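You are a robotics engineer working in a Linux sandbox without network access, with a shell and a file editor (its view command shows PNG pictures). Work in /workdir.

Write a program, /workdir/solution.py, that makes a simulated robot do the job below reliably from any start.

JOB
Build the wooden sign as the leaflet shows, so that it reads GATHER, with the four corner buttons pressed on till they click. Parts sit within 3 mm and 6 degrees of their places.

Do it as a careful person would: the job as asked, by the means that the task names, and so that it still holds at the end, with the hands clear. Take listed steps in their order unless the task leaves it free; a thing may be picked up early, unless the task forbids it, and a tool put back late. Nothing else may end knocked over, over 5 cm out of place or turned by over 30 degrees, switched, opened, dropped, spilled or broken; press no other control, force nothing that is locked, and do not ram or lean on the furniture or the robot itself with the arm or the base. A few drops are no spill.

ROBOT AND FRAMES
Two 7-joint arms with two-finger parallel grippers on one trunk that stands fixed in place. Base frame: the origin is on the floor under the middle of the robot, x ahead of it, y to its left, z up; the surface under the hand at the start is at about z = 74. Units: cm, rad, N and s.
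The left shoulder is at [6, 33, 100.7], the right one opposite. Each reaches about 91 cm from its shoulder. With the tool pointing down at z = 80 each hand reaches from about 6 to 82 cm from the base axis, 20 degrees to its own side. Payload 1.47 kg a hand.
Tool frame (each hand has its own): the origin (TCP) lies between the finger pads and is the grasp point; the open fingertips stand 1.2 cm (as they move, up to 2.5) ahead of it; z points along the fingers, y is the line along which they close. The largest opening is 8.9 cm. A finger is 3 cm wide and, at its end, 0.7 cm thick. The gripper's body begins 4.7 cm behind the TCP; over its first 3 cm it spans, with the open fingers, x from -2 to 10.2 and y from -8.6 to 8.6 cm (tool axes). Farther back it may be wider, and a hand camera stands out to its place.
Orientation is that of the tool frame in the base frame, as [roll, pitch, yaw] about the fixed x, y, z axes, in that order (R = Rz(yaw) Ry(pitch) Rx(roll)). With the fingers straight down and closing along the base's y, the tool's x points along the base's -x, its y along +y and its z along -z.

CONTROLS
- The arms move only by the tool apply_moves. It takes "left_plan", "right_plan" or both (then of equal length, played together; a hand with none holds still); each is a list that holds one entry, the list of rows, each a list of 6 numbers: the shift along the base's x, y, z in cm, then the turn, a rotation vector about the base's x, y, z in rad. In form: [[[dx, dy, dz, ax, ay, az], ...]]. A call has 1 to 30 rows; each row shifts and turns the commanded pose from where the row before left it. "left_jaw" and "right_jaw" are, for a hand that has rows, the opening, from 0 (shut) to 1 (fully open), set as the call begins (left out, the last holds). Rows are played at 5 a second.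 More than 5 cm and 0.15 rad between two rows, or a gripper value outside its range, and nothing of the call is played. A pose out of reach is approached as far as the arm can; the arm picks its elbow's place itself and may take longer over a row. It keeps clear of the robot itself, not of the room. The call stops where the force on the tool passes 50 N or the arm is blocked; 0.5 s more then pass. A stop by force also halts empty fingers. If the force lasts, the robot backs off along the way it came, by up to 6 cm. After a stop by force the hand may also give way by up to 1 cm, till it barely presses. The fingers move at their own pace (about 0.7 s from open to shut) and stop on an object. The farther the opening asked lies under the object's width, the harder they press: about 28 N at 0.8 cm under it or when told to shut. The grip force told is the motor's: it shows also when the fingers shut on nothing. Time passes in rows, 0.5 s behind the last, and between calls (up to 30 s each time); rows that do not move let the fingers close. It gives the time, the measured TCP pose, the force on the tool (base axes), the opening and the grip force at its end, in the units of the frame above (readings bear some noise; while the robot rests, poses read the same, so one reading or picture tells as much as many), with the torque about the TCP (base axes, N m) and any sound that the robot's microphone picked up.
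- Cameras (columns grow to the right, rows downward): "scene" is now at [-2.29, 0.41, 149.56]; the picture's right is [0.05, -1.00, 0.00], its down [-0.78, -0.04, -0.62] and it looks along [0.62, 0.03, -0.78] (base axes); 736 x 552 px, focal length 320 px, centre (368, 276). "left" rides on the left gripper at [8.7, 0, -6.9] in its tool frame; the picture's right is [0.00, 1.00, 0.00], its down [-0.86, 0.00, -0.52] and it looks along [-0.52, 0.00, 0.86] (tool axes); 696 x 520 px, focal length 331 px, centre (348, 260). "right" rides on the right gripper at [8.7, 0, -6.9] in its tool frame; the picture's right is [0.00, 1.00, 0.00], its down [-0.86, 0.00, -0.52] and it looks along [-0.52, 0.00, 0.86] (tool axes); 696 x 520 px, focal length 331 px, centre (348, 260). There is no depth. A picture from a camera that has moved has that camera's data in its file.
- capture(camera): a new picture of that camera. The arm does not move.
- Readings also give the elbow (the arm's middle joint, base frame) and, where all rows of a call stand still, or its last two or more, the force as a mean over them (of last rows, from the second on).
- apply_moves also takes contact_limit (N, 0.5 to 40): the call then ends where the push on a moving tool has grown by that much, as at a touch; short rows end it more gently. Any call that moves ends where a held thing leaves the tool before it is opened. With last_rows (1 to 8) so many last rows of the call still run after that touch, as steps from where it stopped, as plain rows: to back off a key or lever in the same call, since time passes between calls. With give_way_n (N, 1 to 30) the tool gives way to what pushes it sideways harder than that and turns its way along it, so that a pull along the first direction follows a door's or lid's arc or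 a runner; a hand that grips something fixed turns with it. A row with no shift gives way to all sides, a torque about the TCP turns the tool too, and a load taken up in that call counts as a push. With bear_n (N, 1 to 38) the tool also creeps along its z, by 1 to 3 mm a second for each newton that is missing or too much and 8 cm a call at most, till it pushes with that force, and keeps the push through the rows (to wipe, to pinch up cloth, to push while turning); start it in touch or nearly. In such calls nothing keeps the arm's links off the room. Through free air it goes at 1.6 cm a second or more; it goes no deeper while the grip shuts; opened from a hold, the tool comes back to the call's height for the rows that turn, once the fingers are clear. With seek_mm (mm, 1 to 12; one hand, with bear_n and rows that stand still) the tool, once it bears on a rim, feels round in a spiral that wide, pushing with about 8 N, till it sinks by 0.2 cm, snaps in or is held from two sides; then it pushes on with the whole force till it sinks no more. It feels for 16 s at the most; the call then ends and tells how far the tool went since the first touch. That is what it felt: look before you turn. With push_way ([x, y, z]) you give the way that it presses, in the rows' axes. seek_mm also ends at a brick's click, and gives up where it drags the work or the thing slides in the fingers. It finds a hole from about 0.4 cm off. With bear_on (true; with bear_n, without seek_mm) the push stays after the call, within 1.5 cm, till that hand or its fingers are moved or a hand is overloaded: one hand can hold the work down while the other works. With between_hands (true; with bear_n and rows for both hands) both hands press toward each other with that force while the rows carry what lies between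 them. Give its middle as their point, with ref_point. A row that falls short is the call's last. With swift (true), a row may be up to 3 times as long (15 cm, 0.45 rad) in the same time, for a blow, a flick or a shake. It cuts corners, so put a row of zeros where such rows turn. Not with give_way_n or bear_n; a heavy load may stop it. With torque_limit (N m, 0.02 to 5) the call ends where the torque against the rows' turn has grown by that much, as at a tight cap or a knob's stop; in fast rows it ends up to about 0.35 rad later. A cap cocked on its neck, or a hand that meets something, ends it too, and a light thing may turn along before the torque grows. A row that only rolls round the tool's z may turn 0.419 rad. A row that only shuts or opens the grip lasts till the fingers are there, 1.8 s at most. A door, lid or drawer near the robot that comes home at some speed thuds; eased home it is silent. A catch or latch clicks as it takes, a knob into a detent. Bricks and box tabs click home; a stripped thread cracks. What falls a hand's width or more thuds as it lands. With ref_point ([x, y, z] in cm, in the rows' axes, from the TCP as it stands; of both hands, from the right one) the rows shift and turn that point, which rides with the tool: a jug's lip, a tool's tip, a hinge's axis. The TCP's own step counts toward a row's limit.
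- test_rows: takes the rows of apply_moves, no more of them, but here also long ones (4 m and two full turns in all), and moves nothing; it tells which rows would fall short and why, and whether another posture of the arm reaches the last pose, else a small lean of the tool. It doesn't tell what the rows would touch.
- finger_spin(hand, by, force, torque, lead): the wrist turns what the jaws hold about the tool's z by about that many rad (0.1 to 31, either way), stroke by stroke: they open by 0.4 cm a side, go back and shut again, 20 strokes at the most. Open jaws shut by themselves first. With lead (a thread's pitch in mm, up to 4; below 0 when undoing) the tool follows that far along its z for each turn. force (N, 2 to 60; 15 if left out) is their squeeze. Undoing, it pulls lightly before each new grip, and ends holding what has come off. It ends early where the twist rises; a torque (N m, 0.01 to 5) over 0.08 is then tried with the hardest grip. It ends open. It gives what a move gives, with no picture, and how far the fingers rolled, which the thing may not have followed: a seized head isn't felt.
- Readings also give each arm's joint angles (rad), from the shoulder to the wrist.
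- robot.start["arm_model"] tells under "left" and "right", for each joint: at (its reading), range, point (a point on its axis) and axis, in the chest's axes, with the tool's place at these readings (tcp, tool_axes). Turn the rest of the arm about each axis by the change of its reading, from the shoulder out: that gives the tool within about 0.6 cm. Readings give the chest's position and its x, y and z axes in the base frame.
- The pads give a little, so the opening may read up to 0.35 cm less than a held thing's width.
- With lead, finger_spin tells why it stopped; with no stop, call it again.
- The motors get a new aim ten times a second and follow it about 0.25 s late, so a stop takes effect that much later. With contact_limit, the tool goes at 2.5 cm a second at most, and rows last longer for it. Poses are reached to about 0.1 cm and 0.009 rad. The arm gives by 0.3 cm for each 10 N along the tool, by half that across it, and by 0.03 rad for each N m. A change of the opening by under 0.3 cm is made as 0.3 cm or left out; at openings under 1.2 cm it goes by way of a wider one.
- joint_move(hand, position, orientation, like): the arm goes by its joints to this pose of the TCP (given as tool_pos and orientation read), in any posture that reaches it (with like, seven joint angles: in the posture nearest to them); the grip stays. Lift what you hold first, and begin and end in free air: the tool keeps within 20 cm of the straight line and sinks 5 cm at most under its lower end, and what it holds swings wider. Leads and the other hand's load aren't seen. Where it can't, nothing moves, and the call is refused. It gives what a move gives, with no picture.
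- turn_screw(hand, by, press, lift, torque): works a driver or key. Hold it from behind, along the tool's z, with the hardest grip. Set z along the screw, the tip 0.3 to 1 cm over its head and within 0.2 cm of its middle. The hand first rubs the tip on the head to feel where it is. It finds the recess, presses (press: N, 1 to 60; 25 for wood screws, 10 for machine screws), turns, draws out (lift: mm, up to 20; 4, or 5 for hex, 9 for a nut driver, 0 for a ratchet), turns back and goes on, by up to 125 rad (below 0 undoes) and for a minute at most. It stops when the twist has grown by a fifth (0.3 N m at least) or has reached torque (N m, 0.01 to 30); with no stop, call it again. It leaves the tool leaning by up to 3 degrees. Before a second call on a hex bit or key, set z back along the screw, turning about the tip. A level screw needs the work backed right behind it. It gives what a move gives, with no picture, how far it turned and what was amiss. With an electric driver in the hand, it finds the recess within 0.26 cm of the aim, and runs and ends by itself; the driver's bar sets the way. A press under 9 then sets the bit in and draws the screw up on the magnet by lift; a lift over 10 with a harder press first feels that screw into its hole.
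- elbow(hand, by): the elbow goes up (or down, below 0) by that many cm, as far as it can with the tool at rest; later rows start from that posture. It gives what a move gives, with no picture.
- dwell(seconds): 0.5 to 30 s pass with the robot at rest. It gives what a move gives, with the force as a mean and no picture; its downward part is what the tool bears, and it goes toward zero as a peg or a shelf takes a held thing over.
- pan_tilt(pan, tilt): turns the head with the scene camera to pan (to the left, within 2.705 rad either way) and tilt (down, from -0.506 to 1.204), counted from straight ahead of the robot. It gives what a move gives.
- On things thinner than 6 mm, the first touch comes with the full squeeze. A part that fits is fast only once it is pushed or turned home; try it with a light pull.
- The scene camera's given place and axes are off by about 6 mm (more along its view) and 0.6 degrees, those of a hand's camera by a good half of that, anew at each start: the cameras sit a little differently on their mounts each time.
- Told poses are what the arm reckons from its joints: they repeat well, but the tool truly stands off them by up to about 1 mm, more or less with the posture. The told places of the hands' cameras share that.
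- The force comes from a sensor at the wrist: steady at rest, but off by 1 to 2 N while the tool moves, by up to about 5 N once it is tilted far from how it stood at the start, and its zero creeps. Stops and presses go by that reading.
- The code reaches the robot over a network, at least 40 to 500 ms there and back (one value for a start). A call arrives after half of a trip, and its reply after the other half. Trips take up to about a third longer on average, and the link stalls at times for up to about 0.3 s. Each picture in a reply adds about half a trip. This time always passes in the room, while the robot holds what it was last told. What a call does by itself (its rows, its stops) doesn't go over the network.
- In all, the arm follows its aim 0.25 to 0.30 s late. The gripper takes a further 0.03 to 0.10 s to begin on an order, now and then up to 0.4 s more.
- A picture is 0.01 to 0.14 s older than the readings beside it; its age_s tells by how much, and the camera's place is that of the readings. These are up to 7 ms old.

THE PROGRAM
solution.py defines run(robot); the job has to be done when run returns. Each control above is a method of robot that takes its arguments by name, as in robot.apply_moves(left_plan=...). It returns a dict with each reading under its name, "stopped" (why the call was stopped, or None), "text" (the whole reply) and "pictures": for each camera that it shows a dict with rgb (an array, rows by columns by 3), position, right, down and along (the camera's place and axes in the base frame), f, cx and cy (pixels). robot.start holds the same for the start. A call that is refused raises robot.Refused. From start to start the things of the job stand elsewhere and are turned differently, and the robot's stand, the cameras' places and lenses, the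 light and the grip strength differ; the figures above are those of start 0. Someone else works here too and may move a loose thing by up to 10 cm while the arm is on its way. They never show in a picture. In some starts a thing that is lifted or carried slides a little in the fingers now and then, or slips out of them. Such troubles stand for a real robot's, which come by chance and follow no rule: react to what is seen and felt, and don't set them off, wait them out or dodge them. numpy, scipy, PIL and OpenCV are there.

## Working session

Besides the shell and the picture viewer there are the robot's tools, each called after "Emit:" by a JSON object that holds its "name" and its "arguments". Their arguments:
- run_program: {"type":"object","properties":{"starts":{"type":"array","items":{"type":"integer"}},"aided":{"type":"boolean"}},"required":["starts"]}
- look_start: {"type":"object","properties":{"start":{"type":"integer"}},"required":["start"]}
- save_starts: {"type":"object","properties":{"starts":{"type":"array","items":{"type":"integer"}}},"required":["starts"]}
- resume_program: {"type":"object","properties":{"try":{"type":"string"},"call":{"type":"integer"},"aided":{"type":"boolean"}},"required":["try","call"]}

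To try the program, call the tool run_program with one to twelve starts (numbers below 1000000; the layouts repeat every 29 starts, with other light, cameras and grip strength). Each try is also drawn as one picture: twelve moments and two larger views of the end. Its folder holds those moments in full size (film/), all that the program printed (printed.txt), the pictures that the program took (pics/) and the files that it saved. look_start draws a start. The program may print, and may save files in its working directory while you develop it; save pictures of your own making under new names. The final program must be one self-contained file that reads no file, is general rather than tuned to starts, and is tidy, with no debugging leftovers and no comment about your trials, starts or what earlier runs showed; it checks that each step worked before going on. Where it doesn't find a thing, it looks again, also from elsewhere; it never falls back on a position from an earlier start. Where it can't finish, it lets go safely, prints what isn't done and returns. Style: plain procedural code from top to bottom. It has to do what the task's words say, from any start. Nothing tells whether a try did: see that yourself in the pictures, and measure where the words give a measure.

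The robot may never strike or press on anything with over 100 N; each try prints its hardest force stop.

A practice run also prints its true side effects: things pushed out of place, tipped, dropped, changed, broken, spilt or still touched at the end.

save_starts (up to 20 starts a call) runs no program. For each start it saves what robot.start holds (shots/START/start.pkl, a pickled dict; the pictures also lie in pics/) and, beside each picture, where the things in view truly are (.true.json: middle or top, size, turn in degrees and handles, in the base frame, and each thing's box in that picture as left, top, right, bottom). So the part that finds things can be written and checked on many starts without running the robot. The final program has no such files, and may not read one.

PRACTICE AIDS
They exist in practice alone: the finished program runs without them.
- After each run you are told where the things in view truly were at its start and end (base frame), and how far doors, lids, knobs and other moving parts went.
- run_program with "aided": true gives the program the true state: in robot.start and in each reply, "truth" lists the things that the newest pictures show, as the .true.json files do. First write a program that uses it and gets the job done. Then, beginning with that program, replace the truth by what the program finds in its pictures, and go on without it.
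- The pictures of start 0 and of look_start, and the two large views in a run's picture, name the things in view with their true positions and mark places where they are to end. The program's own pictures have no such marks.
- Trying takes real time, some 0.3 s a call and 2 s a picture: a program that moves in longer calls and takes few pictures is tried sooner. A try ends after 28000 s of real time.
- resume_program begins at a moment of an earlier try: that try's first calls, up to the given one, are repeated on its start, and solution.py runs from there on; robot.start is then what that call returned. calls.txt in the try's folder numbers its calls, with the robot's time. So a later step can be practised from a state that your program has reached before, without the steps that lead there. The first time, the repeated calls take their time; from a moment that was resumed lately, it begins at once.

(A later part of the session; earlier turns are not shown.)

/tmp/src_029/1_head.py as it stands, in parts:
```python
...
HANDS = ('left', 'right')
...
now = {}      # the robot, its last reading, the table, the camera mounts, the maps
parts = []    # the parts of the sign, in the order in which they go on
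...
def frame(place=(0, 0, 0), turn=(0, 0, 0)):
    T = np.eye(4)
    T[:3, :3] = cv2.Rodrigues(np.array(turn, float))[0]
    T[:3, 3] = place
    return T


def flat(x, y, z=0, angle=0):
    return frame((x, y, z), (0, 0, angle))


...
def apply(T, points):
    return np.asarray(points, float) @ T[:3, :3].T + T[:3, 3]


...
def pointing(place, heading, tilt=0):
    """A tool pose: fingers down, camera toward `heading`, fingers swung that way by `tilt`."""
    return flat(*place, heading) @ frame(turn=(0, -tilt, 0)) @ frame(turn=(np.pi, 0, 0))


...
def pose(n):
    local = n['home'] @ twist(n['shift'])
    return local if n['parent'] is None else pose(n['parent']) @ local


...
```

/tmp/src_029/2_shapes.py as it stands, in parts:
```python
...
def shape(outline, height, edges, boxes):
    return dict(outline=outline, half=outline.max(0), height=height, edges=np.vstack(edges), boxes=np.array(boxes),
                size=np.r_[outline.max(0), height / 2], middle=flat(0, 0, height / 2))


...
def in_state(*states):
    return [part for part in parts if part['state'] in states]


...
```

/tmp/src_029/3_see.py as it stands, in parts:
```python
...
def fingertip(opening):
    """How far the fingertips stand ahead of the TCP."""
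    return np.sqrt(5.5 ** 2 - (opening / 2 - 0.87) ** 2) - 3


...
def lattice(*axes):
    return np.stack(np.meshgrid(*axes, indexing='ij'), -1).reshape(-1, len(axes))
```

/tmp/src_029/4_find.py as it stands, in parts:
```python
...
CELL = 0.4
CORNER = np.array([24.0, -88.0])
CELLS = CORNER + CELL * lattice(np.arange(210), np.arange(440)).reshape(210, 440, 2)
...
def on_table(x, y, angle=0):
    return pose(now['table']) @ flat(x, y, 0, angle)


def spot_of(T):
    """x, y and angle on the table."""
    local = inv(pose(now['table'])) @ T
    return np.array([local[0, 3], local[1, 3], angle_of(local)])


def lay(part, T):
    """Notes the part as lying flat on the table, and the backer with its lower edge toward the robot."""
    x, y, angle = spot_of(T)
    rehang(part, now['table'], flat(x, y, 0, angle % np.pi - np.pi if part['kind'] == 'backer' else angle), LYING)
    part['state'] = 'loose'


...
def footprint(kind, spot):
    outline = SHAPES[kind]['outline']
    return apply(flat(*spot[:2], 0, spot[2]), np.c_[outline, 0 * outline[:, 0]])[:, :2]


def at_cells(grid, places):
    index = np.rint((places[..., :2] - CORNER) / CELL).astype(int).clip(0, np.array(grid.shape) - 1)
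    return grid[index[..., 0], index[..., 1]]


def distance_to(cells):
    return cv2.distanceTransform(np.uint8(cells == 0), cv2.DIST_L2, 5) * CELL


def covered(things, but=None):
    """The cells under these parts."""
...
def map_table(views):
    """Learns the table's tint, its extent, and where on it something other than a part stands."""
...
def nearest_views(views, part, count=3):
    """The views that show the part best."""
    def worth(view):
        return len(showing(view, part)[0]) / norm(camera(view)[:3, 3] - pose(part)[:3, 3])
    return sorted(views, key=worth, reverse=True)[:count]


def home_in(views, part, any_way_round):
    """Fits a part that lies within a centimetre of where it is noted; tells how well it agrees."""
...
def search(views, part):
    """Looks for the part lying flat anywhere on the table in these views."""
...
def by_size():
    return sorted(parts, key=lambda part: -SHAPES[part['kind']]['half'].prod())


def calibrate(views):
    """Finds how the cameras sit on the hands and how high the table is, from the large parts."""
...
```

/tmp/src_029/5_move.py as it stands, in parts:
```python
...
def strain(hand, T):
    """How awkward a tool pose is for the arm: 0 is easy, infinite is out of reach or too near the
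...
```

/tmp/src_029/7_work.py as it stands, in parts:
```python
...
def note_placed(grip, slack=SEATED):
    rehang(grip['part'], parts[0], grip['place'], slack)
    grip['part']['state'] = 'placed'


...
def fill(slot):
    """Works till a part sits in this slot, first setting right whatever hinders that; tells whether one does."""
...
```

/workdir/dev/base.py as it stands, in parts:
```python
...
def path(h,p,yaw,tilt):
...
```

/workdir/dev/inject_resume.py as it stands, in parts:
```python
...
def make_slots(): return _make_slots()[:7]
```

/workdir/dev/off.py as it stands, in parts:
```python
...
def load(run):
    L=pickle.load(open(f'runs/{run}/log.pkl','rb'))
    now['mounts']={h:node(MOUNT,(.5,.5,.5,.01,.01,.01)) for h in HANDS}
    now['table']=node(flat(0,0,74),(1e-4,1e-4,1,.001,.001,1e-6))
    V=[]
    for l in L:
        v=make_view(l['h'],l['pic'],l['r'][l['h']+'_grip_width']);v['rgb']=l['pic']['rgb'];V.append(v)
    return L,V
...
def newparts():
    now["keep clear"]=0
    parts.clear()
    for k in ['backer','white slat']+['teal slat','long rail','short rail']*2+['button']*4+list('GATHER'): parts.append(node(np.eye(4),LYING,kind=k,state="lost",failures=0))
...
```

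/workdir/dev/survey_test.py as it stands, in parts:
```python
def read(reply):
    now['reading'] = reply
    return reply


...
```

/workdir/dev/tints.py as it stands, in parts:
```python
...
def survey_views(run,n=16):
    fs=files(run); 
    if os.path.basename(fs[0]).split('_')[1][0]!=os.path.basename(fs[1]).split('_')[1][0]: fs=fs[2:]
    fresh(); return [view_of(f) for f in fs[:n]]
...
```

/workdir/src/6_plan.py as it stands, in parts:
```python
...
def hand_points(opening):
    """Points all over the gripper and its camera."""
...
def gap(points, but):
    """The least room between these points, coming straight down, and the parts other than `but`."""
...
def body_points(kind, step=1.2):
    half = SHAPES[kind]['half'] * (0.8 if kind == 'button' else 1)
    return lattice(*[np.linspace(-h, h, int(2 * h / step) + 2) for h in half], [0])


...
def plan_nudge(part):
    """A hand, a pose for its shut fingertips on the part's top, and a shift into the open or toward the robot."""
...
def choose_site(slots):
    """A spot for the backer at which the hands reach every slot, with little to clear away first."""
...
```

View /tmp/o.png

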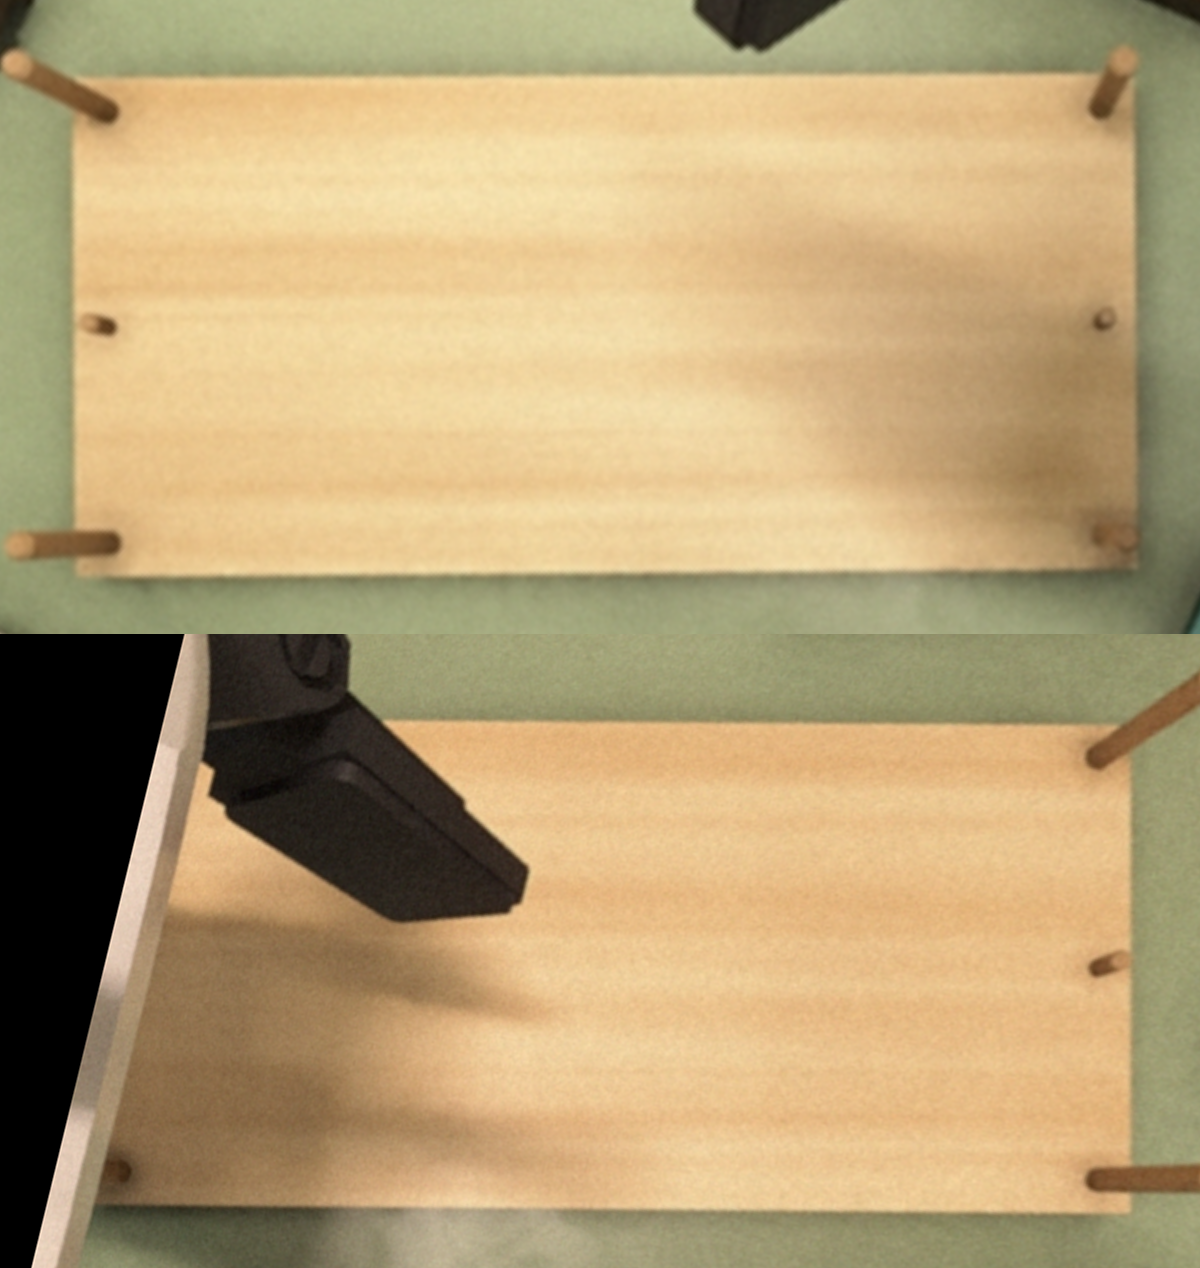

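View /workdir/runs/034_start1/pics/000_scene.png

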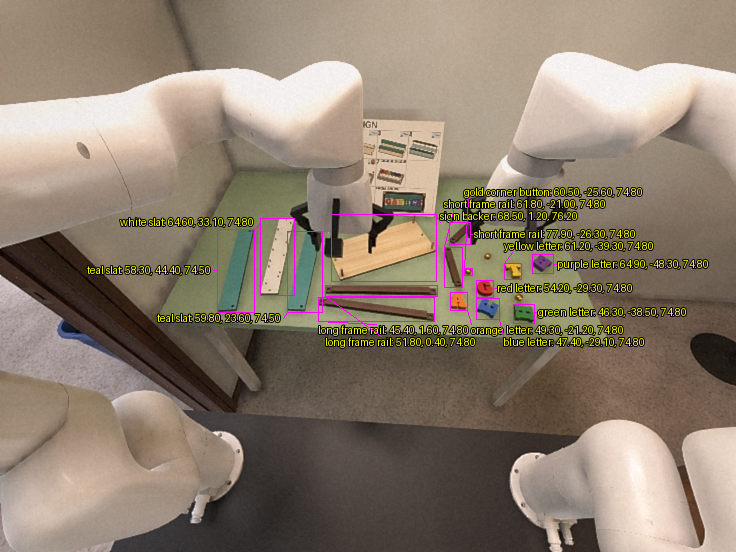

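Emit:
{"name": "run_program", "arguments": {"starts": [323,324,325,326,327,328,329]}}

```text
start 323: the program ran to its end; ended at 1448 s after 813 calls; force stops 0; side effects: none; picture: runs/035_start323/film.png
truly, at the start (base frame, cm): sign backer middle [65.0, 17.4, 76.2], turned -100.0 degrees; teal slat middle [59.2, 39.4, 74.5], turned 3.0 degrees; long frame rail middle [45.8, 16.7, 74.8], turned 81.0 degrees; short frame rail middle [66.5, -5.3, 74.8], turned -89.0 degrees; teal slat middle [60.4, 65.4, 74.5], turned 164.0 degrees; long frame rail middle [51.7, 16.0, 74.8], turned -90.0 degrees; short frame rail middle [71.1, -11.1, 74.8], turned -91.0 degrees; red letter middle [83.5, -30.0, 74.8], turned -18.0 degrees; orange letter middle [44.1, -21.9, 74.8], turned -97.0 degrees; yellow letter middle [53.0, -25.8, 74.8], turned -178.0 degrees; green letter middle [58.5, -12.9, 74.8], turned 55.0 degrees; blue letter middle [67.8, -15.9, 74.8], turned 89.0 degrees; purple letter middle [51.1, -4.6, 74.8], turned 9.0 degrees; white slat middle [66.2, 49.0, 74.8], turned 8.0 degrees; gold corner button middle [86.1, -20.6, 74.8], turned -72.0 degrees; gold corner button middle [73.5, -20.4, 74.8], turned 0.0 degrees
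truly, at the end (base frame, cm): sign backer middle [49.2, 2.1, 76.2], turned -89.0 degrees; teal slat middle [54.2, 2.1, 75.4], turned 91.0 degrees; long frame rail middle [55.7, 2.2, 76.7], turned 91.0 degrees; short frame rail middle [48.9, 17.1, 76.7], turned -89.0 degrees; teal slat middle [44.2, 2.0, 75.4], turned -89.0 degrees; long frame rail middle [42.6, 2.0, 76.7], turned -89.0 degrees; short frame rail middle [49.5, -12.9, 76.7], turned -89.0 degrees; red letter middle [49.0, 13.6, 76.7], turned -89.0 degrees; orange letter middle [49.1, 9.0, 76.7], turned -89.0 degrees; yellow letter middle [49.2, 4.5, 76.7], turned -89.0 degrees; green letter middle [49.3, -0.1, 76.7], turned -89.0 degrees; blue letter middle [49.4, -4.8, 76.7], turned -89.0 degrees; purple letter middle [49.5, -9.3, 76.7], turned -89.0 degrees; white slat middle [49.2, 2.1, 75.7], turned -89.0 degrees; gold corner button middle [56.0, -12.8, 78.4], turned -142.0 degrees; gold corner button middle [43.0, -13.0, 78.4], turned -124.0 degrees
The sign is built and reads GATHER.

start 324: the program ran to its end; ended at 1314 s after 747 calls; force stops 0; side effects: none; picture: runs/035_start324/film.png
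truly, at the start (base frame, cm): sign backer middle [66.2, -1.4, 76.2], turned -92.0 degrees; teal slat middle [60.2, 24.5, 74.5], turned 0.0 degrees; long frame rail middle [43.8, 4.4, 74.8], turned -92.0 degrees; short frame rail middle [65.5, -21.3, 74.8], turned -89.0 degrees; teal slat middle [70.5, 48.2, 74.5], turned 169.0 degrees; long frame rail middle [52.9, 4.1, 74.8], turned 80.0 degrees; short frame rail middle [55.1, -49.1, 74.8], turned -4.0 degrees; red letter middle [54.5, -28.0, 74.8], turned 35.0 degrees; orange letter middle [67.7, -31.1, 74.8], turned -124.0 degrees; yellow letter middle [65.1, -45.9, 74.8], turned -82.0 degrees; green letter middle [47.6, -42.9, 74.8], turned -40.0 degrees; blue letter middle [78.4, -19.3, 74.8], turned -6.0 degrees; purple letter middle [88.4, -31.3, 74.8], turned -108.0 degrees; white slat middle [60.9, 32.0, 74.8], turned 0.0 degrees; gold corner button middle [82.4, -31.4, 74.8], turned 141.0 degrees; gold corner button middle [45.8, -26.5, 74.8], turned 146.0 degrees
truly, at the end (base frame, cm): sign backer middle [55.4, -2.2, 76.2], turned -90.0 degrees; teal slat middle [50.4, -2.1, 75.4], turned -90.0 degrees; long frame rail middle [61.9, -2.1, 76.7], turned 90.0 degrees; short frame rail middle [55.4, -17.1, 76.7], turned -90.0 degrees; teal slat middle [60.4, -2.1, 75.4], turned 90.0 degrees; long frame rail middle [48.9, -2.2, 76.7], turned -90.0 degrees; short frame rail middle [55.3, 12.8, 76.7], turned -90.0 degrees; red letter middle [55.3, 9.4, 76.7], turned -90.0 degrees; orange letter middle [55.4, 4.8, 76.7], turned -90.0 degrees; yellow letter middle [55.3, 0.1, 76.7], turned -90.0 degrees; green letter middle [55.4, -4.4, 76.7], turned -90.0 degrees; blue letter middle [55.4, -9.0,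 76.7], turned -90.0 degrees; purple letter middle [55.4, -13.7, 76.7], turned -89.0 degrees; white slat middle [55.4, -2.1, 75.7], turned -90.0 degrees; gold corner button middle [62.0, -17.1, 78.4], turned 90.0 degrees; gold corner button middle [61.8, 12.9, 78.4], turned -133.0 degrees
The sign is built and reads GATHER.

start 325: the program ran to its end; ended at 1534 s after 955 calls; force stops 0; side effects: none; picture: runs/035_start325/film.png
truly, at the start (base frame, cm): sign backer middle [66.3, 7.3, 76.2], turned -80.0 degrees; teal slat middle [58.5, 28.8, 74.5], turned 1.0 degrees; long frame rail middle [44.4, 6.9, 74.8], turned -95.0 degrees; short frame rail middle [88.0, -26.0, 74.8], turned 172.0 degrees; teal slat middle [69.0, 50.4, 74.5], turned -4.0 degrees; long frame rail middle [50.4, 6.3, 74.8], turned -86.0 degrees; short frame rail middle [71.1, -15.1, 74.8], turned -79.0 degrees; red letter middle [49.9, -17.3, 74.8], turned 133.0 degrees; orange letter middle [45.1, -45.4, 74.8], turned -166.0 degrees; yellow letter middle [77.6, -28.2, 74.8], turned 99.0 degrees; green letter middle [56.7, -44.3, 74.8], turned 62.0 degrees; blue letter middle [44.2, -26.0, 74.8], turned 108.0 degrees; purple letter middle [62.6, -31.0, 74.8], turned -11.0 degrees; white slat middle [64.8, 37.1, 74.8], turned 177.0 degrees; gold corner button middle [70.7, -38.2, 74.8], turned -1.0 degrees; gold corner button middle [53.7, -30.8, 74.8], turned 97.0 degrees
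truly, at the end (base frame, cm): sign backer middle [49.2, 3.9, 76.2], turned -90.0 degrees; teal slat middle [44.2, 4.0, 75.4], turned -90.0 degrees; long frame rail middle [55.8, 3.9, 76.7], turned -90.0 degrees; short frame rail middle [49.2, -11.1, 76.7], turned 90.0 degrees; teal slat middle [54.2, 3.9, 75.4], turned 90.0 degrees; long frame rail middle [42.7, 3.9, 76.7], turned -90.0 degrees; short frame rail middle [49.2, 18.9, 76.7], turned -90.0 degrees; red letter middle [49.2, 15.4, 76.7], turned -90.0 degrees; orange letter middle [49.2, 10.8, 76.7], turned -90.0 degrees; yellow letter middle [49.2, 6.3, 76.7], turned -90.0 degrees; green letter middle [49.2, 1.7, 76.7], turned -90.0 degrees; blue letter middle [49.3, -2.9, 76.7], turned -90.0 degrees; purple letter middle [49.3, -7.6, 76.7], turned -90.0 degrees; white slat middle [49.2, 3.9, 75.7], turned -90.0 degrees; gold corner button middle [55.8, -11.0, 78.4], turned 11.0 degrees; gold corner button middle [55.7, 19.0, 78.4], turned 154.0 degrees
The sign is built and reads GATHER.

start 326: the program ran to its end; ended at 1483 s after 879 calls; force stops 0; side effects: none; picture: runs/035_start326/film.png
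truly, at the start (base frame, cm): sign backer middle [68.7, 7.6, 76.2], turned -101.0 degrees; teal slat middle [57.9, 29.8, 74.5], turned 0.0 degrees; long frame rail middle [45.8, 9.0, 74.8], turned -94.0 degrees; short frame rail middle [72.6, -14.4, 74.8], turned 73.0 degrees; teal slat middle [66.6, 49.9, 74.5], turned 17.0 degrees; long frame rail middle [53.1, 9.6, 74.8], turned -83.0 degrees; short frame rail middle [67.3, -21.9, 74.8], turned -90.0 degrees; red letter middle [48.2, -24.4, 74.8], turned -109.0 degrees; orange letter middle [55.0, -18.5, 74.8], turned 84.0 degrees; yellow letter middle [58.0, -27.8, 74.8], turned 155.0 degrees; green letter middle [50.8, -47.7, 74.8], turned 106.0 degrees; blue letter middle [75.4, -29.9, 74.8], turned -76.0 degrees; purple letter middle [48.8, -12.1, 74.8], turned -93.0 degrees; white slat middle [59.2, 37.6, 74.8], turned 4.0 degrees; gold corner button middle [61.4, -37.3, 74.8], turned -79.0 degrees; gold corner button middle [65.9, -30.8, 74.8], turned 153.0 degrees
truly, at the end (base frame, cm): sign backer middle [60.2, -2.1, 76.2], turned -79.0 degrees; teal slat middle [65.2, -1.2, 75.4], turned 101.0 degrees; long frame rail middle [66.6, -0.9, 76.7], turned 101.0 degrees; short frame rail middle [57.5, 12.6, 76.7], turned 100.0 degrees; teal slat middle [55.3, -3.0, 75.4], turned -79.0 degrees; long frame rail middle [53.8, -3.3, 76.7], turned -80.0 degrees; short frame rail middle [63.0, -16.9, 76.7], turned -79.0 degrees; red letter middle [58.1, 9.1, 76.7], turned -79.0 degrees; orange letter middle [59.0, 4.6, 76.7], turned -79.0 degrees; yellow letter middle [59.8, 0.1, 76.7], turned -79.0 degrees; green letter middle [60.6, -4.5, 76.7], turned -79.0 degrees; blue letter middle [61.5, -9.0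, 76.7], turned -79.0 degrees; purple letter middle [62.4, -13.4, 76.7], turned -79.0 degrees; white slat middle [60.2, -2.2, 75.7], turned -79.0 degrees; gold corner button middle [69.4, -15.7, 78.4], turned -77.0 degrees; gold corner button middle [63.9, 13.8, 78.4], turned -158.0 degrees
The sign is built and reads GATHER.

start 327: the program ran to its end; ended at 1982 s after 1133 calls; force stops 0; side effects: none; picture: runs/035_start327/film.png
truly, at the start (base frame, cm): sign backer middle [66.9, 2.1, 76.2], turned -89.0 degrees; teal slat middle [60.3, 24.6, 74.5], turned -2.0 degrees; long frame rail middle [45.3, 1.8, 74.8], turned -89.0 degrees; short frame rail middle [79.1, -16.9, 74.8], turned 176.0 degrees; teal slat middle [69.7, 49.0, 74.5], turned -142.0 degrees; long frame rail middle [50.8, 0.3, 74.8], turned -89.0 degrees; short frame rail middle [51.5, -50.0, 74.8], turned 65.0 degrees; red letter middle [58.5, -23.1, 74.8], turned -109.0 degrees; orange letter middle [49.2, -26.6, 74.8], turned -20.0 degrees; yellow letter middle [90.1, -30.5, 74.8], turned -73.0 degrees; green letter middle [44.2, -41.1, 74.8], turned 90.0 degrees; blue letter middle [68.1, -29.0, 74.8], turned -48.0 degrees; purple letter middle [64.3, -38.2, 74.8], turned 90.0 degrees; white slat middle [59.9, 32.4, 74.8], turned -2.0 degrees; gold corner button middle [69.4, -22.5, 74.8], turned 22.0 degrees; gold corner button middle [45.7, -20.6, 74.8], turned -99.0 degrees
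truly, at the end (base frame, cm): sign backer middle [57.4, -2.2, 76.2], turned -89.0 degrees; teal slat middle [62.5, -2.2, 75.4], turned 91.0 degrees; long frame rail middle [64.0, -2.1, 76.7], turned 91.0 degrees; short frame rail middle [57.6, -17.2, 76.7], turned 91.0 degrees; teal slat middle [52.4, -2.3, 75.4], turned -89.0 degrees; long frame rail middle [50.9, -2.3, 76.7], turned -89.0 degrees; short frame rail middle [57.2, 12.8, 76.7], turned 91.0 degrees; red letter middle [57.3, 9.3, 76.7], turned -89.0 degrees; orange letter middle [57.4, 4.7, 76.7], turned -89.0 degrees; yellow letter middle [57.4, 0.1, 76.7], turned -89.0 degrees; green letter middle [57.5, -4.4, 76.7], turned -89.0 degrees; blue letter middle [57.6, -9.0, 76.7], turned -89.0 degrees; purple letter middle [57.7, -13.6, 76.7], turned -89.0 degrees; white slat middle [57.5, -2.2, 75.7], turned -89.0 degrees; gold corner button middle [51.1, -17.3, 78.4], turned 10.0 degrees; gold corner button middle [50.7, 12.7, 78.4], turned -109.0 degrees
The sign is built and reads GATHER.

start 328: the program ran to its end; ended at 3680 s after 1474 calls; force stops 0; side effects: none; picture: runs/035_start328/film.png
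truly, at the start (base frame, cm): sign backer middle [76.8, 11.3, 76.2], turned -91.0 degrees; teal slat middle [69.5, 33.6, 74.5], turned 5.0 degrees; long frame rail middle [49.8, 2.8, 74.8], turned -88.0 degrees; short frame rail middle [71.6, -9.3, 74.8], turned -91.0 degrees; teal slat middle [60.7, 59.3, 74.5], turned -36.0 degrees; long frame rail middle [57.0, 10.6, 74.8], turned -98.0 degrees; short frame rail middle [83.0, -20.3, 74.8], turned -162.0 degrees; red letter middle [59.2, -19.5, 74.8], turned -34.0 degrees; orange letter middle [57.3, -11.3, 74.8], turned 169.0 degrees; yellow letter middle [67.4, -15.7, 74.8], turned -93.0 degrees; green letter middle [68.9, -27.3, 74.8], turned -82.0 degrees; blue letter middle [77.4, -34.9, 74.8], turned 59.0 degrees; purple letter middle [54.2, -34.8, 74.8], turned -72.0 degrees; white slat middle [64.7, 43.7, 74.8], turned -180.0 degrees; gold corner button middle [58.1, -25.8, 74.8], turned -18.0 degrees; gold corner button middle [45.4, -4.8, 74.8], turned -92.0 degrees
truly, at the end (base frame, cm): sign backer middle [76.8, 11.3, 76.2], turned -91.0 degrees; teal slat middle [69.5, 33.6, 74.5], turned 5.0 degrees; long frame rail middle [65.1, -42.0, 74.8], turned 180.0 degrees; short frame rail middle [66.1, -35.0, 74.8], turned -68.0 degrees; teal slat middle [60.7, 59.3, 74.5], turned -36.0 degrees; long frame rail middle [61.8, 12.0, 74.8], turned -75.0 degrees; short frame rail middle [83.0, -20.3, 74.8], turned -162.0 degrees; red letter middle [51.1, -28.1, 74.8], turned -82.0 degrees; orange letter middle [50.0, 20.0, 74.8], turned -180.0 degrees; yellow letter middle [48.1, -36.0, 74.8], turned -173.0 degrees; green letter middle [68.9, -27.3, 74.8], turned -82.0 degrees; blue letter middle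 [77.4, -34.9, 74.8], turned 59.0 degrees; purple letter middle [54.2, -34.8, 74.8], turned -72.0 degrees; white slat middle [64.7, 43.7, 74.8], turned -180.0 degrees; gold corner button middle [58.1, -25.8, 74.8], turned -18.0 degrees; gold corner button middle [45.4, -4.8, 74.8], turned -92.0 degrees
Not done: white slat, teal slat, teal slat, long rail, long rail, short rail, short rail, button, button, button, button, G, A, T, H, E, R

start 329: the program ran to its end; ended at 1254 s after 730 calls; force stops 0; side effects: none; picture: runs/035_start329/film.png
truly, at the start (base frame, cm): sign backer middle [69.0, -5.4, 76.2], turned -87.0 degrees; teal slat middle [61.6, 17.9, 74.5], turned 0.0 degrees; long frame rail middle [43.2, -11.2, 74.8], turned 93.0 degrees; short frame rail middle [67.5, -26.6, 74.8], turned -94.0 degrees; teal slat middle [59.8, 38.4, 74.5], turned 178.0 degrees; long frame rail middle [52.2, -2.7, 74.8], turned -88.0 degrees; short frame rail middle [64.7, -37.1, 74.8], turned 28.0 degrees; red letter middle [55.7, -41.9, 74.8], turned -92.0 degrees; orange letter middle [50.1, -24.7, 74.8], turned 106.0 degrees; yellow letter middle [46.2, -42.6, 74.8], turned 19.0 degrees; green letter middle [48.5, -54.3, 74.8], turned 102.0 degrees; blue letter middle [79.9, -39.1, 74.8], turned -128.0 degrees; purple letter middle [47.0, -33.6, 74.8], turned -130.0 degrees; white slat middle [63.2, 27.6, 74.8], turned 2.0 degrees; gold corner button middle [40.6, -41.8, 74.8], turned 59.0 degrees; gold corner button middle [72.9, -34.7, 74.8], turned -120.0 degrees
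truly, at the end (base frame, cm): sign backer middle [55.3, -3.9, 76.2], turned -90.0 degrees; teal slat middle [50.3, -3.9, 75.4], turned -90.0 degrees; long frame rail middle [61.8, -3.9, 76.7], turned -90.0 degrees; short frame rail middle [55.3, -18.9, 76.7], turned -90.0 degrees; teal slat middle [60.3, -3.9, 75.4], turned 90.0 degrees; long frame rail middle [48.8, -3.9, 76.7], turned 90.0 degrees; short frame rail middle [55.3, 11.1, 76.7], turned 90.0 degrees; red letter middle [55.4, 7.6, 76.7], turned -90.0 degrees; orange letter middle [55.3, 3.0, 76.7], turned -90.0 degrees; yellow letter middle [55.3, -1.5, 76.7], turned -90.0 degrees; green letter middle [55.4, -6.1, 76.7], turned -90.0 degrees; blue letter middle [55.3, -10.7, 76.7], turned -90.0 degrees; purple letter middle [55.3, -15.3, 76.7], turned -90.0 degrees; white slat middle [55.3, -3.9, 75.7], turned -90.0 degrees; gold corner button middle [48.8, -18.9, 78.4], turned -14.0 degrees; gold corner button middle [61.8, 11.1, 78.4], turned -102.0 degrees
The sign is built and reads GATHER.
```

View /workdir/runs/035_start328/film.png

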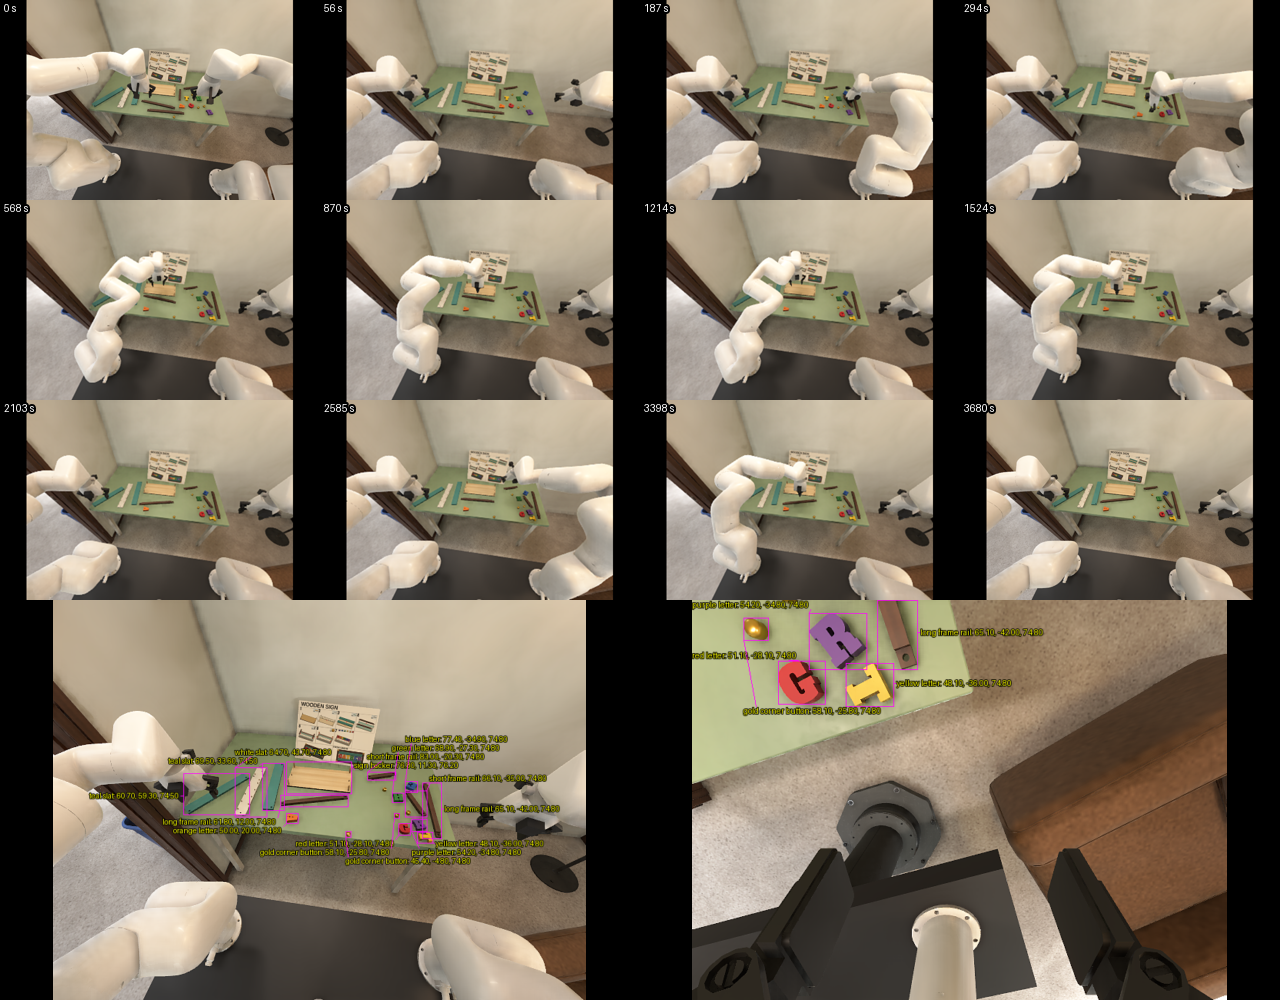

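```bash
cd /workdir; cat dev/pic.py; head -5 runs/035_start328/calls.txt; python - <<'E'
import glob,json
fs=sorted(glob.glob('/workdir/runs/035_start328/pics/*.json'),key=lambda f:int(f.split('/')[-1].split('_')[0]))
print(len(fs))
for f in fs[18:100]:
    d=json.load(open(f)); print(f.split('/')[-1][:-5],[round(x) for x in d['position']],end='; ')
E
```

```text
exec(open('dev/show.py').read().split("if __name__")[0])
def files(run):
    fs=[f for f in glob.glob(f'runs/{run}/pics/*.json') if '/000_' not in f]
    return sorted(fs,key=lambda f:int(os.path.basename(f).split('_')[0]))
def view_of(f,opening=8.89):
    j=json.load(open(f)); j['rgb']=cv2.imread(f[:-4]+'png')[...,::-1]
    v=make_view('left' if 'left' in f else 'right',j,opening); v['rgb']=j['rgb']; v['id']=os.path.basename(f)[:-5]
    return v
def fresh():
    now['mounts']={h:node(MOUNT,(.5,.5,.5,.01,.01,.01)) for h in HANDS}
    now['table']=node(flat(0,0,74),(1e-4,1e-4,1,.001,.001,1e-6)); newparts()
def label(v,ps=(),s=1):
    im=draw(v,ps,s); cv2.putText(im,str(v['id']),(5,20),0,.7,(0,0,255),2); return im
1 6.3 s apply_moves
2 7.5 s joint_move
3 14.0 s apply_moves
4 15.3 s joint_move
5 15.6 s capture
466
047_right [60, -12, 96]; 050_right [58, -4, 98]; 052_right [56, -22, 96]; 059_right [49, 12, 97]; 061_right [49, 12, 86]; 081_right [74, -42, 96]; 086_right [78, -9, 97]; 088_right [78, -9, 86]; 107_right [72, -32, 96]; 111_right [66, -24, 97]; 114_right [66, -24, 86]; 132_right [52, -37, 96]; 136_left [66, -13, 97]; 139_left [66, -13, 86]; 146_left [52, 47, 110]; 149_left [74, 42, 107]; 151_left [70, 12, 108]; 153_left [50, 14, 104]; 157_right [52, -47, 110]; 160_right [74, -42, 107]; 162_right [70, -12, 108]; 164_right [50, -14, 104]; 169_right [49, -24, 95]; 171_right [63, -12, 95]; 173_right [53, 4,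 95]; 175_right [36, -1, 95]; 181_left [57, -11, 97]; 183_left [57, -11, 86]; 199_left [59, 20, 96]; 204_right [68, -7, 97]; 206_right [68, -7, 86]; 223_right [57, -35, 96]; 235_left [52, 47, 110]; 237_left [74, 42, 107]; 240_left [70, 12, 108]; 242_left [50, 14, 104]; 246_right [52, -47, 110]; 248_right [74, -42, 107]; 250_right [70, -12, 108]; 252_right [50, -14, 104]; 257_left [49, 0, 95]; 259_left [67, -3, 95]; 261_left [74, 15, 95]; 263_left [60, 25, 95]; 276_left [52, 47, 110]; 278_left [74, 42, 107]; 280_left [70, 12, 108]; 282_left [50, 14, 104]; 287_right [52, -47, 110]; 289_right [74, -42, 107]; 291_right [70, -12, 108]; 293_right [50, -14, 104]; 297_left [53, 0, 95]; 299_left [71, -3, 95]; 302_left [77, 15, 95]; 304_left [63, 25, 95]; 316_left [52, 47, 110]; 318_left [74, 42, 107]; 320_left [70, 12, 108]; 322_left [50, 14, 104]; 327_right [52, -47, 110]; 329_right [74, -42, 107]; 331_right [70, -12, 108]; 333_right [50, -14, 104]; 337_left [50, 1, 95]; 339_left [68, -1, 95]; 341_left [75, 16, 95]; 344_left [60, 26, 95]; 348_left [50, 1, 95]; 350_left [68, -2, 95]; 353_left [75, 16, 95]; 355_left [60, 26, 95]; 359_left [52, 7, 95]; 362_left [70, 6, 95]; 364_left [74, 25, 95]; 366_left [59, 33, 95]; 378_left [52, 47, 110]; 380_left [74, 42, 107]; 382_left [70, 12, 108]; 384_left [50, 14, 104]; 388_right [52, -47, 110]; 390_right [74, -42, 107]; 
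```

```bash
cd /workdir && ls dev; cat dev/t5.py; grep -l "plan_parking\|make_room" dev/*.py
```

```text
a.png
b.png
ba1.pkl
ba1.py
ba2.py
base.py
col.py
cover.py
debug.py
eng.py
ex.py
exall.py
expo.py
extest.py
fails.py
geo.py
inject_off.py
inject_rails.py
inject_resume.py
kin.py
lay0.png
lay1.png
layouts.py
letters.pkl
letters0.py
mk.sh
mont.py
off.py
pic.py
rect.py
show.py
sub.py
survey_test.py
t1.py
t2.py
t3.py
t4.py
t5.py
tints.py
vis0.py
import sys; runs=sys.argv[1:]; __name__='x'
exec(open('dev/tints.py').read())
for run in runs:
    t=time.process_time(); V=survey_views(run); map_table(V); 
    sc={}
    calibrate(V); first=[p['kind'] for p in parts if not is_small(p['kind']) and p['state']=='lost']
    for p in by_size():
        if p['state']=='loose' and home_in(nearest_views(V,p),p,False)<.45: p['state']='lost'
    for p in by_size():
        if p['state']=='lost': search(V,p)
    fixed = np.uint8(~now['bare'] & (distance_to(covered(in_state('loose', 'astray'))) > 2.5))
    now['off limits'] = cv2.morphologyEx(fixed, cv2.MORPH_OPEN, np.ones((4, 4))) | (now['top'] == 0)
    inner=(CELLS[...,0]>43)&(CELLS[...,0]<80)&(CELLS[...,1]<now['wall']-5)&(CELLS[...,1]>now['wall']-115)
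    print(run,'first lost',first,[c for c in check(int(run.split('start')[1])) if 'button' not in c or 'LOST' in c],'min agree %.2f'%min(agreement(nearest_views(V,p),p) for p in in_state('loose')),'wall %.0f'%now['wall'],'blocked cells',(now['off limits']&inner).sum(),'cpu %.0f'%(time.process_time()-t),flush=True)
    im=np.dstack([now['bare']*200,now['off limits']*120,covered(in_state('loose'))*255]).astype(np.uint8)[::-1,::-1]
    cv2.imwrite(f'/tmp/map_{run}.png',im)
dev/inject_rails.py
dev/t3.py
```

```bash
cd /workdir && cat dev/t3.py; cat dev/tints.py | head -30; cat dev/layouts.py; ls runs | awk -F_ '{print $1}' | uniq | tr '\n' ' '
```

```text
exec(open('dev/off.py').read())
def picture(extra=[]):
    im=np.full(CELLS.shape[:2]+(3,),255,np.uint8);im[now['off limits']>0]=150
    im=cv2.resize(im,None,fx=1.5,fy=1.5)
    def poly(k,spot,c,w=1): cv2.polylines(im,[np.int32((footprint(k,spot)-CORNER)[:,::-1]/CELL*1.5)],True,c,w)
    for p in parts:
        if p['state']=='loose': poly(p['kind'],spot_of(pose(p)),(0,0,0))
    for k,s,c in extra: poly(k,s,c)
    return im[::-1,::-1]
ims=[]
for run in RUNS[int(sys.argv[1])::2]:
    f=f'/tmp/{run}.pkl'
    if not os.path.exists(f):
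        L,V=load(run);newparts();map_table(V);calibrate(V)
        for p in by_size():
            if p['state']=='lost': search(V,p)
        pickle.dump((now,parts),open(f,'wb'))
    a,b=pickle.load(open(f,'rb'));now.update(a);parts[:]=b
    for p in parts:p['failures']=0
    fixed = np.uint8(~now['bare'] & (distance_to(covered()) > 2.5))
    now['off limits'] = cv2.morphologyEx(fixed, cv2.MORPH_OPEN, np.ones((4, 4))) | (now['top'] == 0)
    if np.sin(angle_of(pose(parts[0])))>0: lay(parts[0],pose(parts[0])@flat(0,0,0,np.pi))
    t0=time.process_time();slots=make_slots();site=choose_site(slots);t1=time.process_time()
    print(run,'site',site,[p['kind'] for p in in_the_way(site)],'%.1f'%(t1-t0))
    ex=[('backer',site,(0,0,255))];im0=list(parts);start=spot_of(pose(parts[0]))
    keep=np.uint8((distance_to(swept(start,site))<.5)|(distance_to(swept(site,site))<1.2))
    for p in in_the_way(site):
        g=plan_parking(p,HANDS,keep)
        if g is None: print('  NO PARK',p['kind']);continue
        ex+=[(p['kind'],spot_of(pose(p)),(200,200,0)),(p['kind'],spot_of(g['spot']),(255,0,0))];lay(p,g['spot'])
        print('  park',p['kind'],g['hand'],'%.1f %.1f'%(g['cost'],g['crowding']),spot_of(g['spot']))
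    ims.append(picture(ex));lay(parts[0],on_table(*site));out=[]
    for s in slots:
        g=plan_fitting(s)
        if g is None:
            p=[p for p in parts if p['kind']==s['kind'] and p['state']=='loose'][0]
            k=plan_parking(p,[nearer_hand(pose(parts[0])@s['place'])],keep*0)
            if k is None: out.append('NOPARK');continue
            out.append('(fetch %.1f %.1f)'%(k['cost'],k['crowding']));lay(p,k['spot']);g=plan_fitting(s)
            if g is None: out.append('NOPLAN');continue
        out.append('%s:%s %.1f/%.1f/%.1f'%(s['kind'][:2],g['hand'][0],g['cost'],g['crowding'],g['drop']))
        rehang(g['part'],parts[0],g['place'],SEATED);g['part']['state']='placed'
    print('  ',' '.join(out),'%.1f'%(time.process_time()-t1))
cv2.imwrite(f'/tmp/p{sys.argv[1]}.png',np.vstack(ims))
exec(open('dev/pic.py').read())
def survey_views(run,n=16):
    fs=files(run); 
    if os.path.basename(fs[0]).split('_')[1][0]!=os.path.basename(fs[1]).split('_')[1][0]: fs=fs[2:]
    fresh(); return [view_of(f) for f in fs[:n]]
if __name__=='__main__':
  for run in ['028_start108','028_start125','028_start123','028_start188','028_start179','019_start45','016_start10']:
    V=survey_views(run); map_table(V); T=things(int(run.split('start')[1])%29)
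    for h in HANDS:
        tt=now['table tint'][h]
        def rgb_of(t): 
            l=np.array([t[0],0,t[1]]); return np.exp(l-l.max()+t[2])-4
        print(run,h,'table',rgb_of(tt).round())
        out=[]
        for t in T:
            k=NAMES[t['name']]
            if k not in ('backer','white slat','T','A','teal slat','G') : continue
            P=apply(flat(*t['centre'][:2],74+SHAPES[k]['height'],np.radians(t['yaw'])),lattice(np.linspace(-.6,.6,7)*SHAPES[k]['half'][0],np.linspace(-.3,.3,3)*SHAPES[k]['half'][1]+(0 if k not in 'ATG' else 1.3),[0]))
            S=[]
            for v in V:
                if v['hand']!=h: continue
                u=project(v,P); ok=(abs(u-v['centre'])<v['centre']-5).all(1)&~hidden(camera(v)[:3,3],P,[(pose(v),hand_boxes(8.9))])
                if ok.any(): S.append(sample(v['tint'],u[ok]))
            if S:
                m=np.median(np.vstack(S),0); pred=rgb_of(tt+TINTS[k])
                out.append('%s %s pred %s'%(k[:5],rgb_of(m).round().astype(int),pred.round().astype(int)))
        print('    ',' | '.join(out))
import json,glob,numpy as np,cv2
def things(s):
    out=[]
    for c in ('scene','left','right'):
        for t in json.load(open(f'shots/{s}/pics/000_{c}.true.json'))['things']:
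            if not any(t['name']==u['name'] and t['centre']==u['centre'] for u in out): out.append(t)
    return out
if __name__=='__main__':
    tiles=[]
    import collections
    by=collections.defaultdict(list)
    for s in range(29):
        T=things(s); im=np.full((300,480,3),255,np.uint8)
        def P(x,y): return (int(240-y*4),int(300-(x-30)*4))
        for t in T:
            by[t['name']].append(t['centre']+[t['yaw'],t['tilt']]+t['size'])
            a=np.radians(t['yaw']);R=np.array([[np.cos(a),-np.sin(a)],[np.sin(a),np.cos(a)]])
            pts=[np.array(t['centre'][:2])+R@np.array([i*t['size'][0]/2,j*t['size'][1]/2]) for i,j in((1,1),(1,-1),(-1,-1),(-1,1))]
            col={'sign':(100,180,220),'teal':(160,160,0),'long':(30,50,100),'shor':(30,50,100),'red ':(0,0,255),'oran':(0,128,255),'yell':(0,220,220),'gree':(0,160,0),'blue':(255,0,0),'purp':(160,0,160),'whit':(180,180,180),'gold':(0,0,0)}.get(t['name'][:4],(0,0,0))
            cv2.fillPoly(im,[np.array([P(*p) for p in pts])],col)
            c=np.array(t['centre'][:2]); cv2.line(im,P(*c),P(*(c+R@[0,3])),(0,0,0),1)
        cv2.putText(im,f'{s} n={len(T)}',(5,20),0,.6,(0,0,0),1); cv2.rectangle(im,(0,0),(479,299),(0,0,0))
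        tiles.append(im)
    tiles.append(tiles[0]*0)
    for k in range(2):
        cv2.imwrite(f'dev/lay{k}.png',np.vstack([np.hstack(tiles[k*15+i*3:k*15+i*3+3]) for i in range(5)]))
    for n,v in by.items():
        v=np.array(v);print(n,len(v),v.min(0),v.max(0))
002 004 005 006 007 008 009 010 011 012 013 014 015 016 017 018 019 020 021 022 028 029 030 031 032 033 034 035 
```

```bash
cd /workdir && cat > dev/cache.py <<'E'
import sys; runs=sys.argv[1:]; __name__='x'
exec(open('dev/tints.py').read())
os.makedirs('dev/surveys',exist_ok=True)
for run in runs:
    run=os.path.basename(run); s=int(run.split('start')[1])
    V=survey_views(run); map_table(V); calibrate(V)
    for p in by_size():
        if p['state']=='loose' and home_in(nearest_views(V,p),p,False)<.45: p['state']='lost'
    for p in by_size():
        if p['state']=='lost': search(V,p)
    fixed = np.uint8(~now['bare'] & (distance_to(covered(in_state('loose', 'astray'))) > 2.5))
    now['off limits'] = cv2.morphologyEx(fixed, cv2.MORPH_OPEN, np.ones((4, 4))) | (now['top'] == 0)
    print(s%29,[p['kind'] for p in in_state('lost')],end=' ',flush=True)
    order=['backer']+[x['kind'] for x in make_slots()]
    parts.sort(key=lambda p:order.index(p['kind']))
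    pickle.dump((now,parts),open(f'dev/surveys/{s%29}.pkl','wb'))
E
export OMP_NUM_THREADS=1 OPENBLAS_NUM_THREADS=1
python dev/cache.py runs/031_* runs/033_* > /tmp/a.txt 2>&1 & python dev/cache.py runs/032_* runs/035_start32[3-8] > /tmp/b.txt 2>&1; wait; cat /tmp/a.txt /tmp/b.txt
```

```text
10 [] 11 [] 12 [] 13 [] 14 [] 15 [] 16 [] 17 [] 26 [] 27 [] 28 [] 0 [] 1 [] 2 [] 3 [] 18 [] 19 [] 20 [] 21 [] 22 [] 23 [] 24 [] 25 [] 4 [] 5 [] 6 [] 7 [] 8 [] 9 [] 
```

```bash
cd /workdir && cat > dev/sim.py <<'E'
# the planning loop without the robot:  python dev/sim.py LAYOUTS SEEDS [move] [pic]
exec(open('dev/off.py').read())
LOG=[]
def picture(extra=[]):
    im=np.full(CELLS.shape[:2]+(3,),255,np.uint8);im[now['keep clear']>0]=(200,230,255);im[now['off limits']>0]=150
    im=cv2.resize(im,None,fx=1.5,fy=1.5)
    def poly(k,spot,c,w=1): cv2.polylines(im,[np.int32((footprint(k,spot)-CORNER)[:,::-1]/CELL*1.5)],True,c,w)
    for p in parts:
        if p['state']=='loose': poly(p['kind'],spot_of(pose(p)),(0,0,0))
    for k,s,c in extra: poly(k,s,c)
    return im[::-1,::-1][20:-30].copy()
class Stuck(Exception): pass
def pick_up(grip): return True
def put_down(grip,spot): lay(grip['part'],spot); LOG.append('p:'+grip['part']['kind'][:2]); return True
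def rest(hand): pass
def take_stock(doubted=None): pass
def put_on(grip,slot): note_placed(grip); return True
def nudge(part):
    plan=plan_nudge(part); LOG.append('NUDGE:'+part['kind'][:2])
    if plan: lay(part,frame(plan[2])@pose(part))
    if sum('NUDGE' in x for x in LOG)>5: raise Stuck
def draw_backer(site):
    backer, options = parts[0], []
    for x, y, heading in lattice((-15, 15), (-3.3, 3.3), (0, np.pi)):
        hold = pointing((x, y, 1.05 + fingertip(7.2)), heading)
        room = gap(apply(pose(backer) @ hold, hand_points(7.9)), backer)
        for hand in HANDS:
            options.append(strain(hand, pose(backer) @ hold) + strain(hand, on_table(*site) @ hold))
    if min(options)==np.inf: LOG.append('NODRAW'); raise Stuck
    lay(backer,on_table(*site)); LOG.append('draw')
def mover(rng):
    part=parts[0] if rng.rand()<.25 else parts[rng.randint(len(parts))]
    if part['state']!='loose': return
    others=distance_to(covered(in_state('loose'),part)|now['off limits'])
    for _ in range(200):
        a,d=rng.uniform(0,6.28),rng.uniform(4,10); T=flat(d*np.cos(a),d*np.sin(a))@pose(part)
        if at_cells(others,apply(T,body_points(part['kind']))).min()>.5 and T[0,3]<90:
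            lay(part,T); LOG.append('moved:'+part['kind'][:2]); return
if os.path.exists('dev/sim_extra.py'): exec(open('dev/sim_extra.py').read())
def one(l,seed,move):
    a,b=pickle.load(open(f'dev/surveys/{l}.pkl','rb'));now.clear();now.update(a,clicks=0);parts[:]=b;LOG.clear()
    now['keep clear']=now['off limits']
    np.random.seed(seed);rng=np.random.RandomState(seed+1000*l);slots=make_slots()
    for p in in_state('loose'): lay(p,pose(p)@flat(*rng.randn(2)*.05))
    if move and seed%2: mover(rng)
    now['site']=choose_site(slots)
    if move and not seed%2: mover(rng)
    try: ok=now['site'] is not None and all(fill(s) for s in slots)
    except Stuck: ok=False
    return ok
if __name__=='__main__':
    ims=[];bad=n=0
    for l in eval(sys.argv[1]):
        for seed in eval(sys.argv[2]):
            t=time.process_time(); ok=one(l,seed,'move' in sys.argv); n+=1; bad+=not ok
            if not ok or 'all' in sys.argv or any('NUDGE' in x for x in LOG):
                print(l,seed,'ok' if ok else 'STUCK',now['site'],' '.join(LOG),'%.0fs'%(time.process_time()-t),flush=True)
            if not ok: ims.append(picture([('backer',now['site'],(0,0,255))] if now['site'] is not None else []))
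    print('stuck',bad,'of',n)
    if ims: cv2.imwrite('/tmp/stuck%s.png'%os.environ.get('TAG',''),np.vstack(ims[:4]))
E
export OMP_NUM_THREADS=1 OPENBLAS_NUM_THREADS=1; ls dev/surveys | wc -l; timeout 500 python dev/sim.py "[9]" "range(10)" all
```

```text
29
9 0 STUCK [56.    -6.    -1.571] p:lo p:sh p:G p:A p:T NUDGE:lo NUDGE:lo NUDGE:lo NUDGE:lo NUDGE:lo NUDGE:lo 12s
9 1 STUCK [56.    -6.    -1.571] p:lo p:sh p:G p:A p:T NUDGE:lo NUDGE:lo NUDGE:lo NUDGE:lo NUDGE:lo NUDGE:lo 13s
9 2 STUCK [56.    -6.    -1.571] p:lo p:sh p:G p:A p:T NUDGE:lo NUDGE:lo NUDGE:lo NUDGE:lo NUDGE:lo NUDGE:lo 13s
9 3 STUCK [56.    -6.    -1.571] p:lo p:sh p:G p:A p:T NUDGE:lo NUDGE:lo NUDGE:lo NUDGE:lo NUDGE:lo NUDGE:lo 13s
9 4 STUCK [56.    -6.    -1.571] p:lo p:sh p:G p:A p:T NUDGE:lo NUDGE:lo NUDGE:lo NUDGE:lo NUDGE:lo NUDGE:lo 13s
9 5 STUCK [56.    -6.    -1.571] p:lo p:sh p:G p:A p:T NUDGE:lo NUDGE:lo NUDGE:lo NUDGE:lo NUDGE:lo NUDGE:lo 13s
9 6 STUCK [56.    -6.    -1.571] p:lo p:sh p:G p:A p:T NUDGE:lo NUDGE:lo NUDGE:lo NUDGE:lo NUDGE:lo NUDGE:lo 13s
9 7 STUCK [56.    -6.    -1.571] p:lo p:sh p:G p:A p:T NUDGE:lo NUDGE:lo NUDGE:lo NUDGE:lo NUDGE:lo NUDGE:lo 13s
9 8 STUCK [56.    -6.    -1.571] p:lo p:sh p:G p:A p:T NUDGE:lo NUDGE:lo NUDGE:lo NUDGE:lo NUDGE:lo NUDGE:lo 13s
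9 9 STUCK [56.    -6.    -1.571] p:lo p:sh p:G p:A p:T NUDGE:lo NUDGE:lo NUDGE:lo NUDGE:lo NUDGE:lo NUDGE:lo 12s
stuck 10 of 10
```

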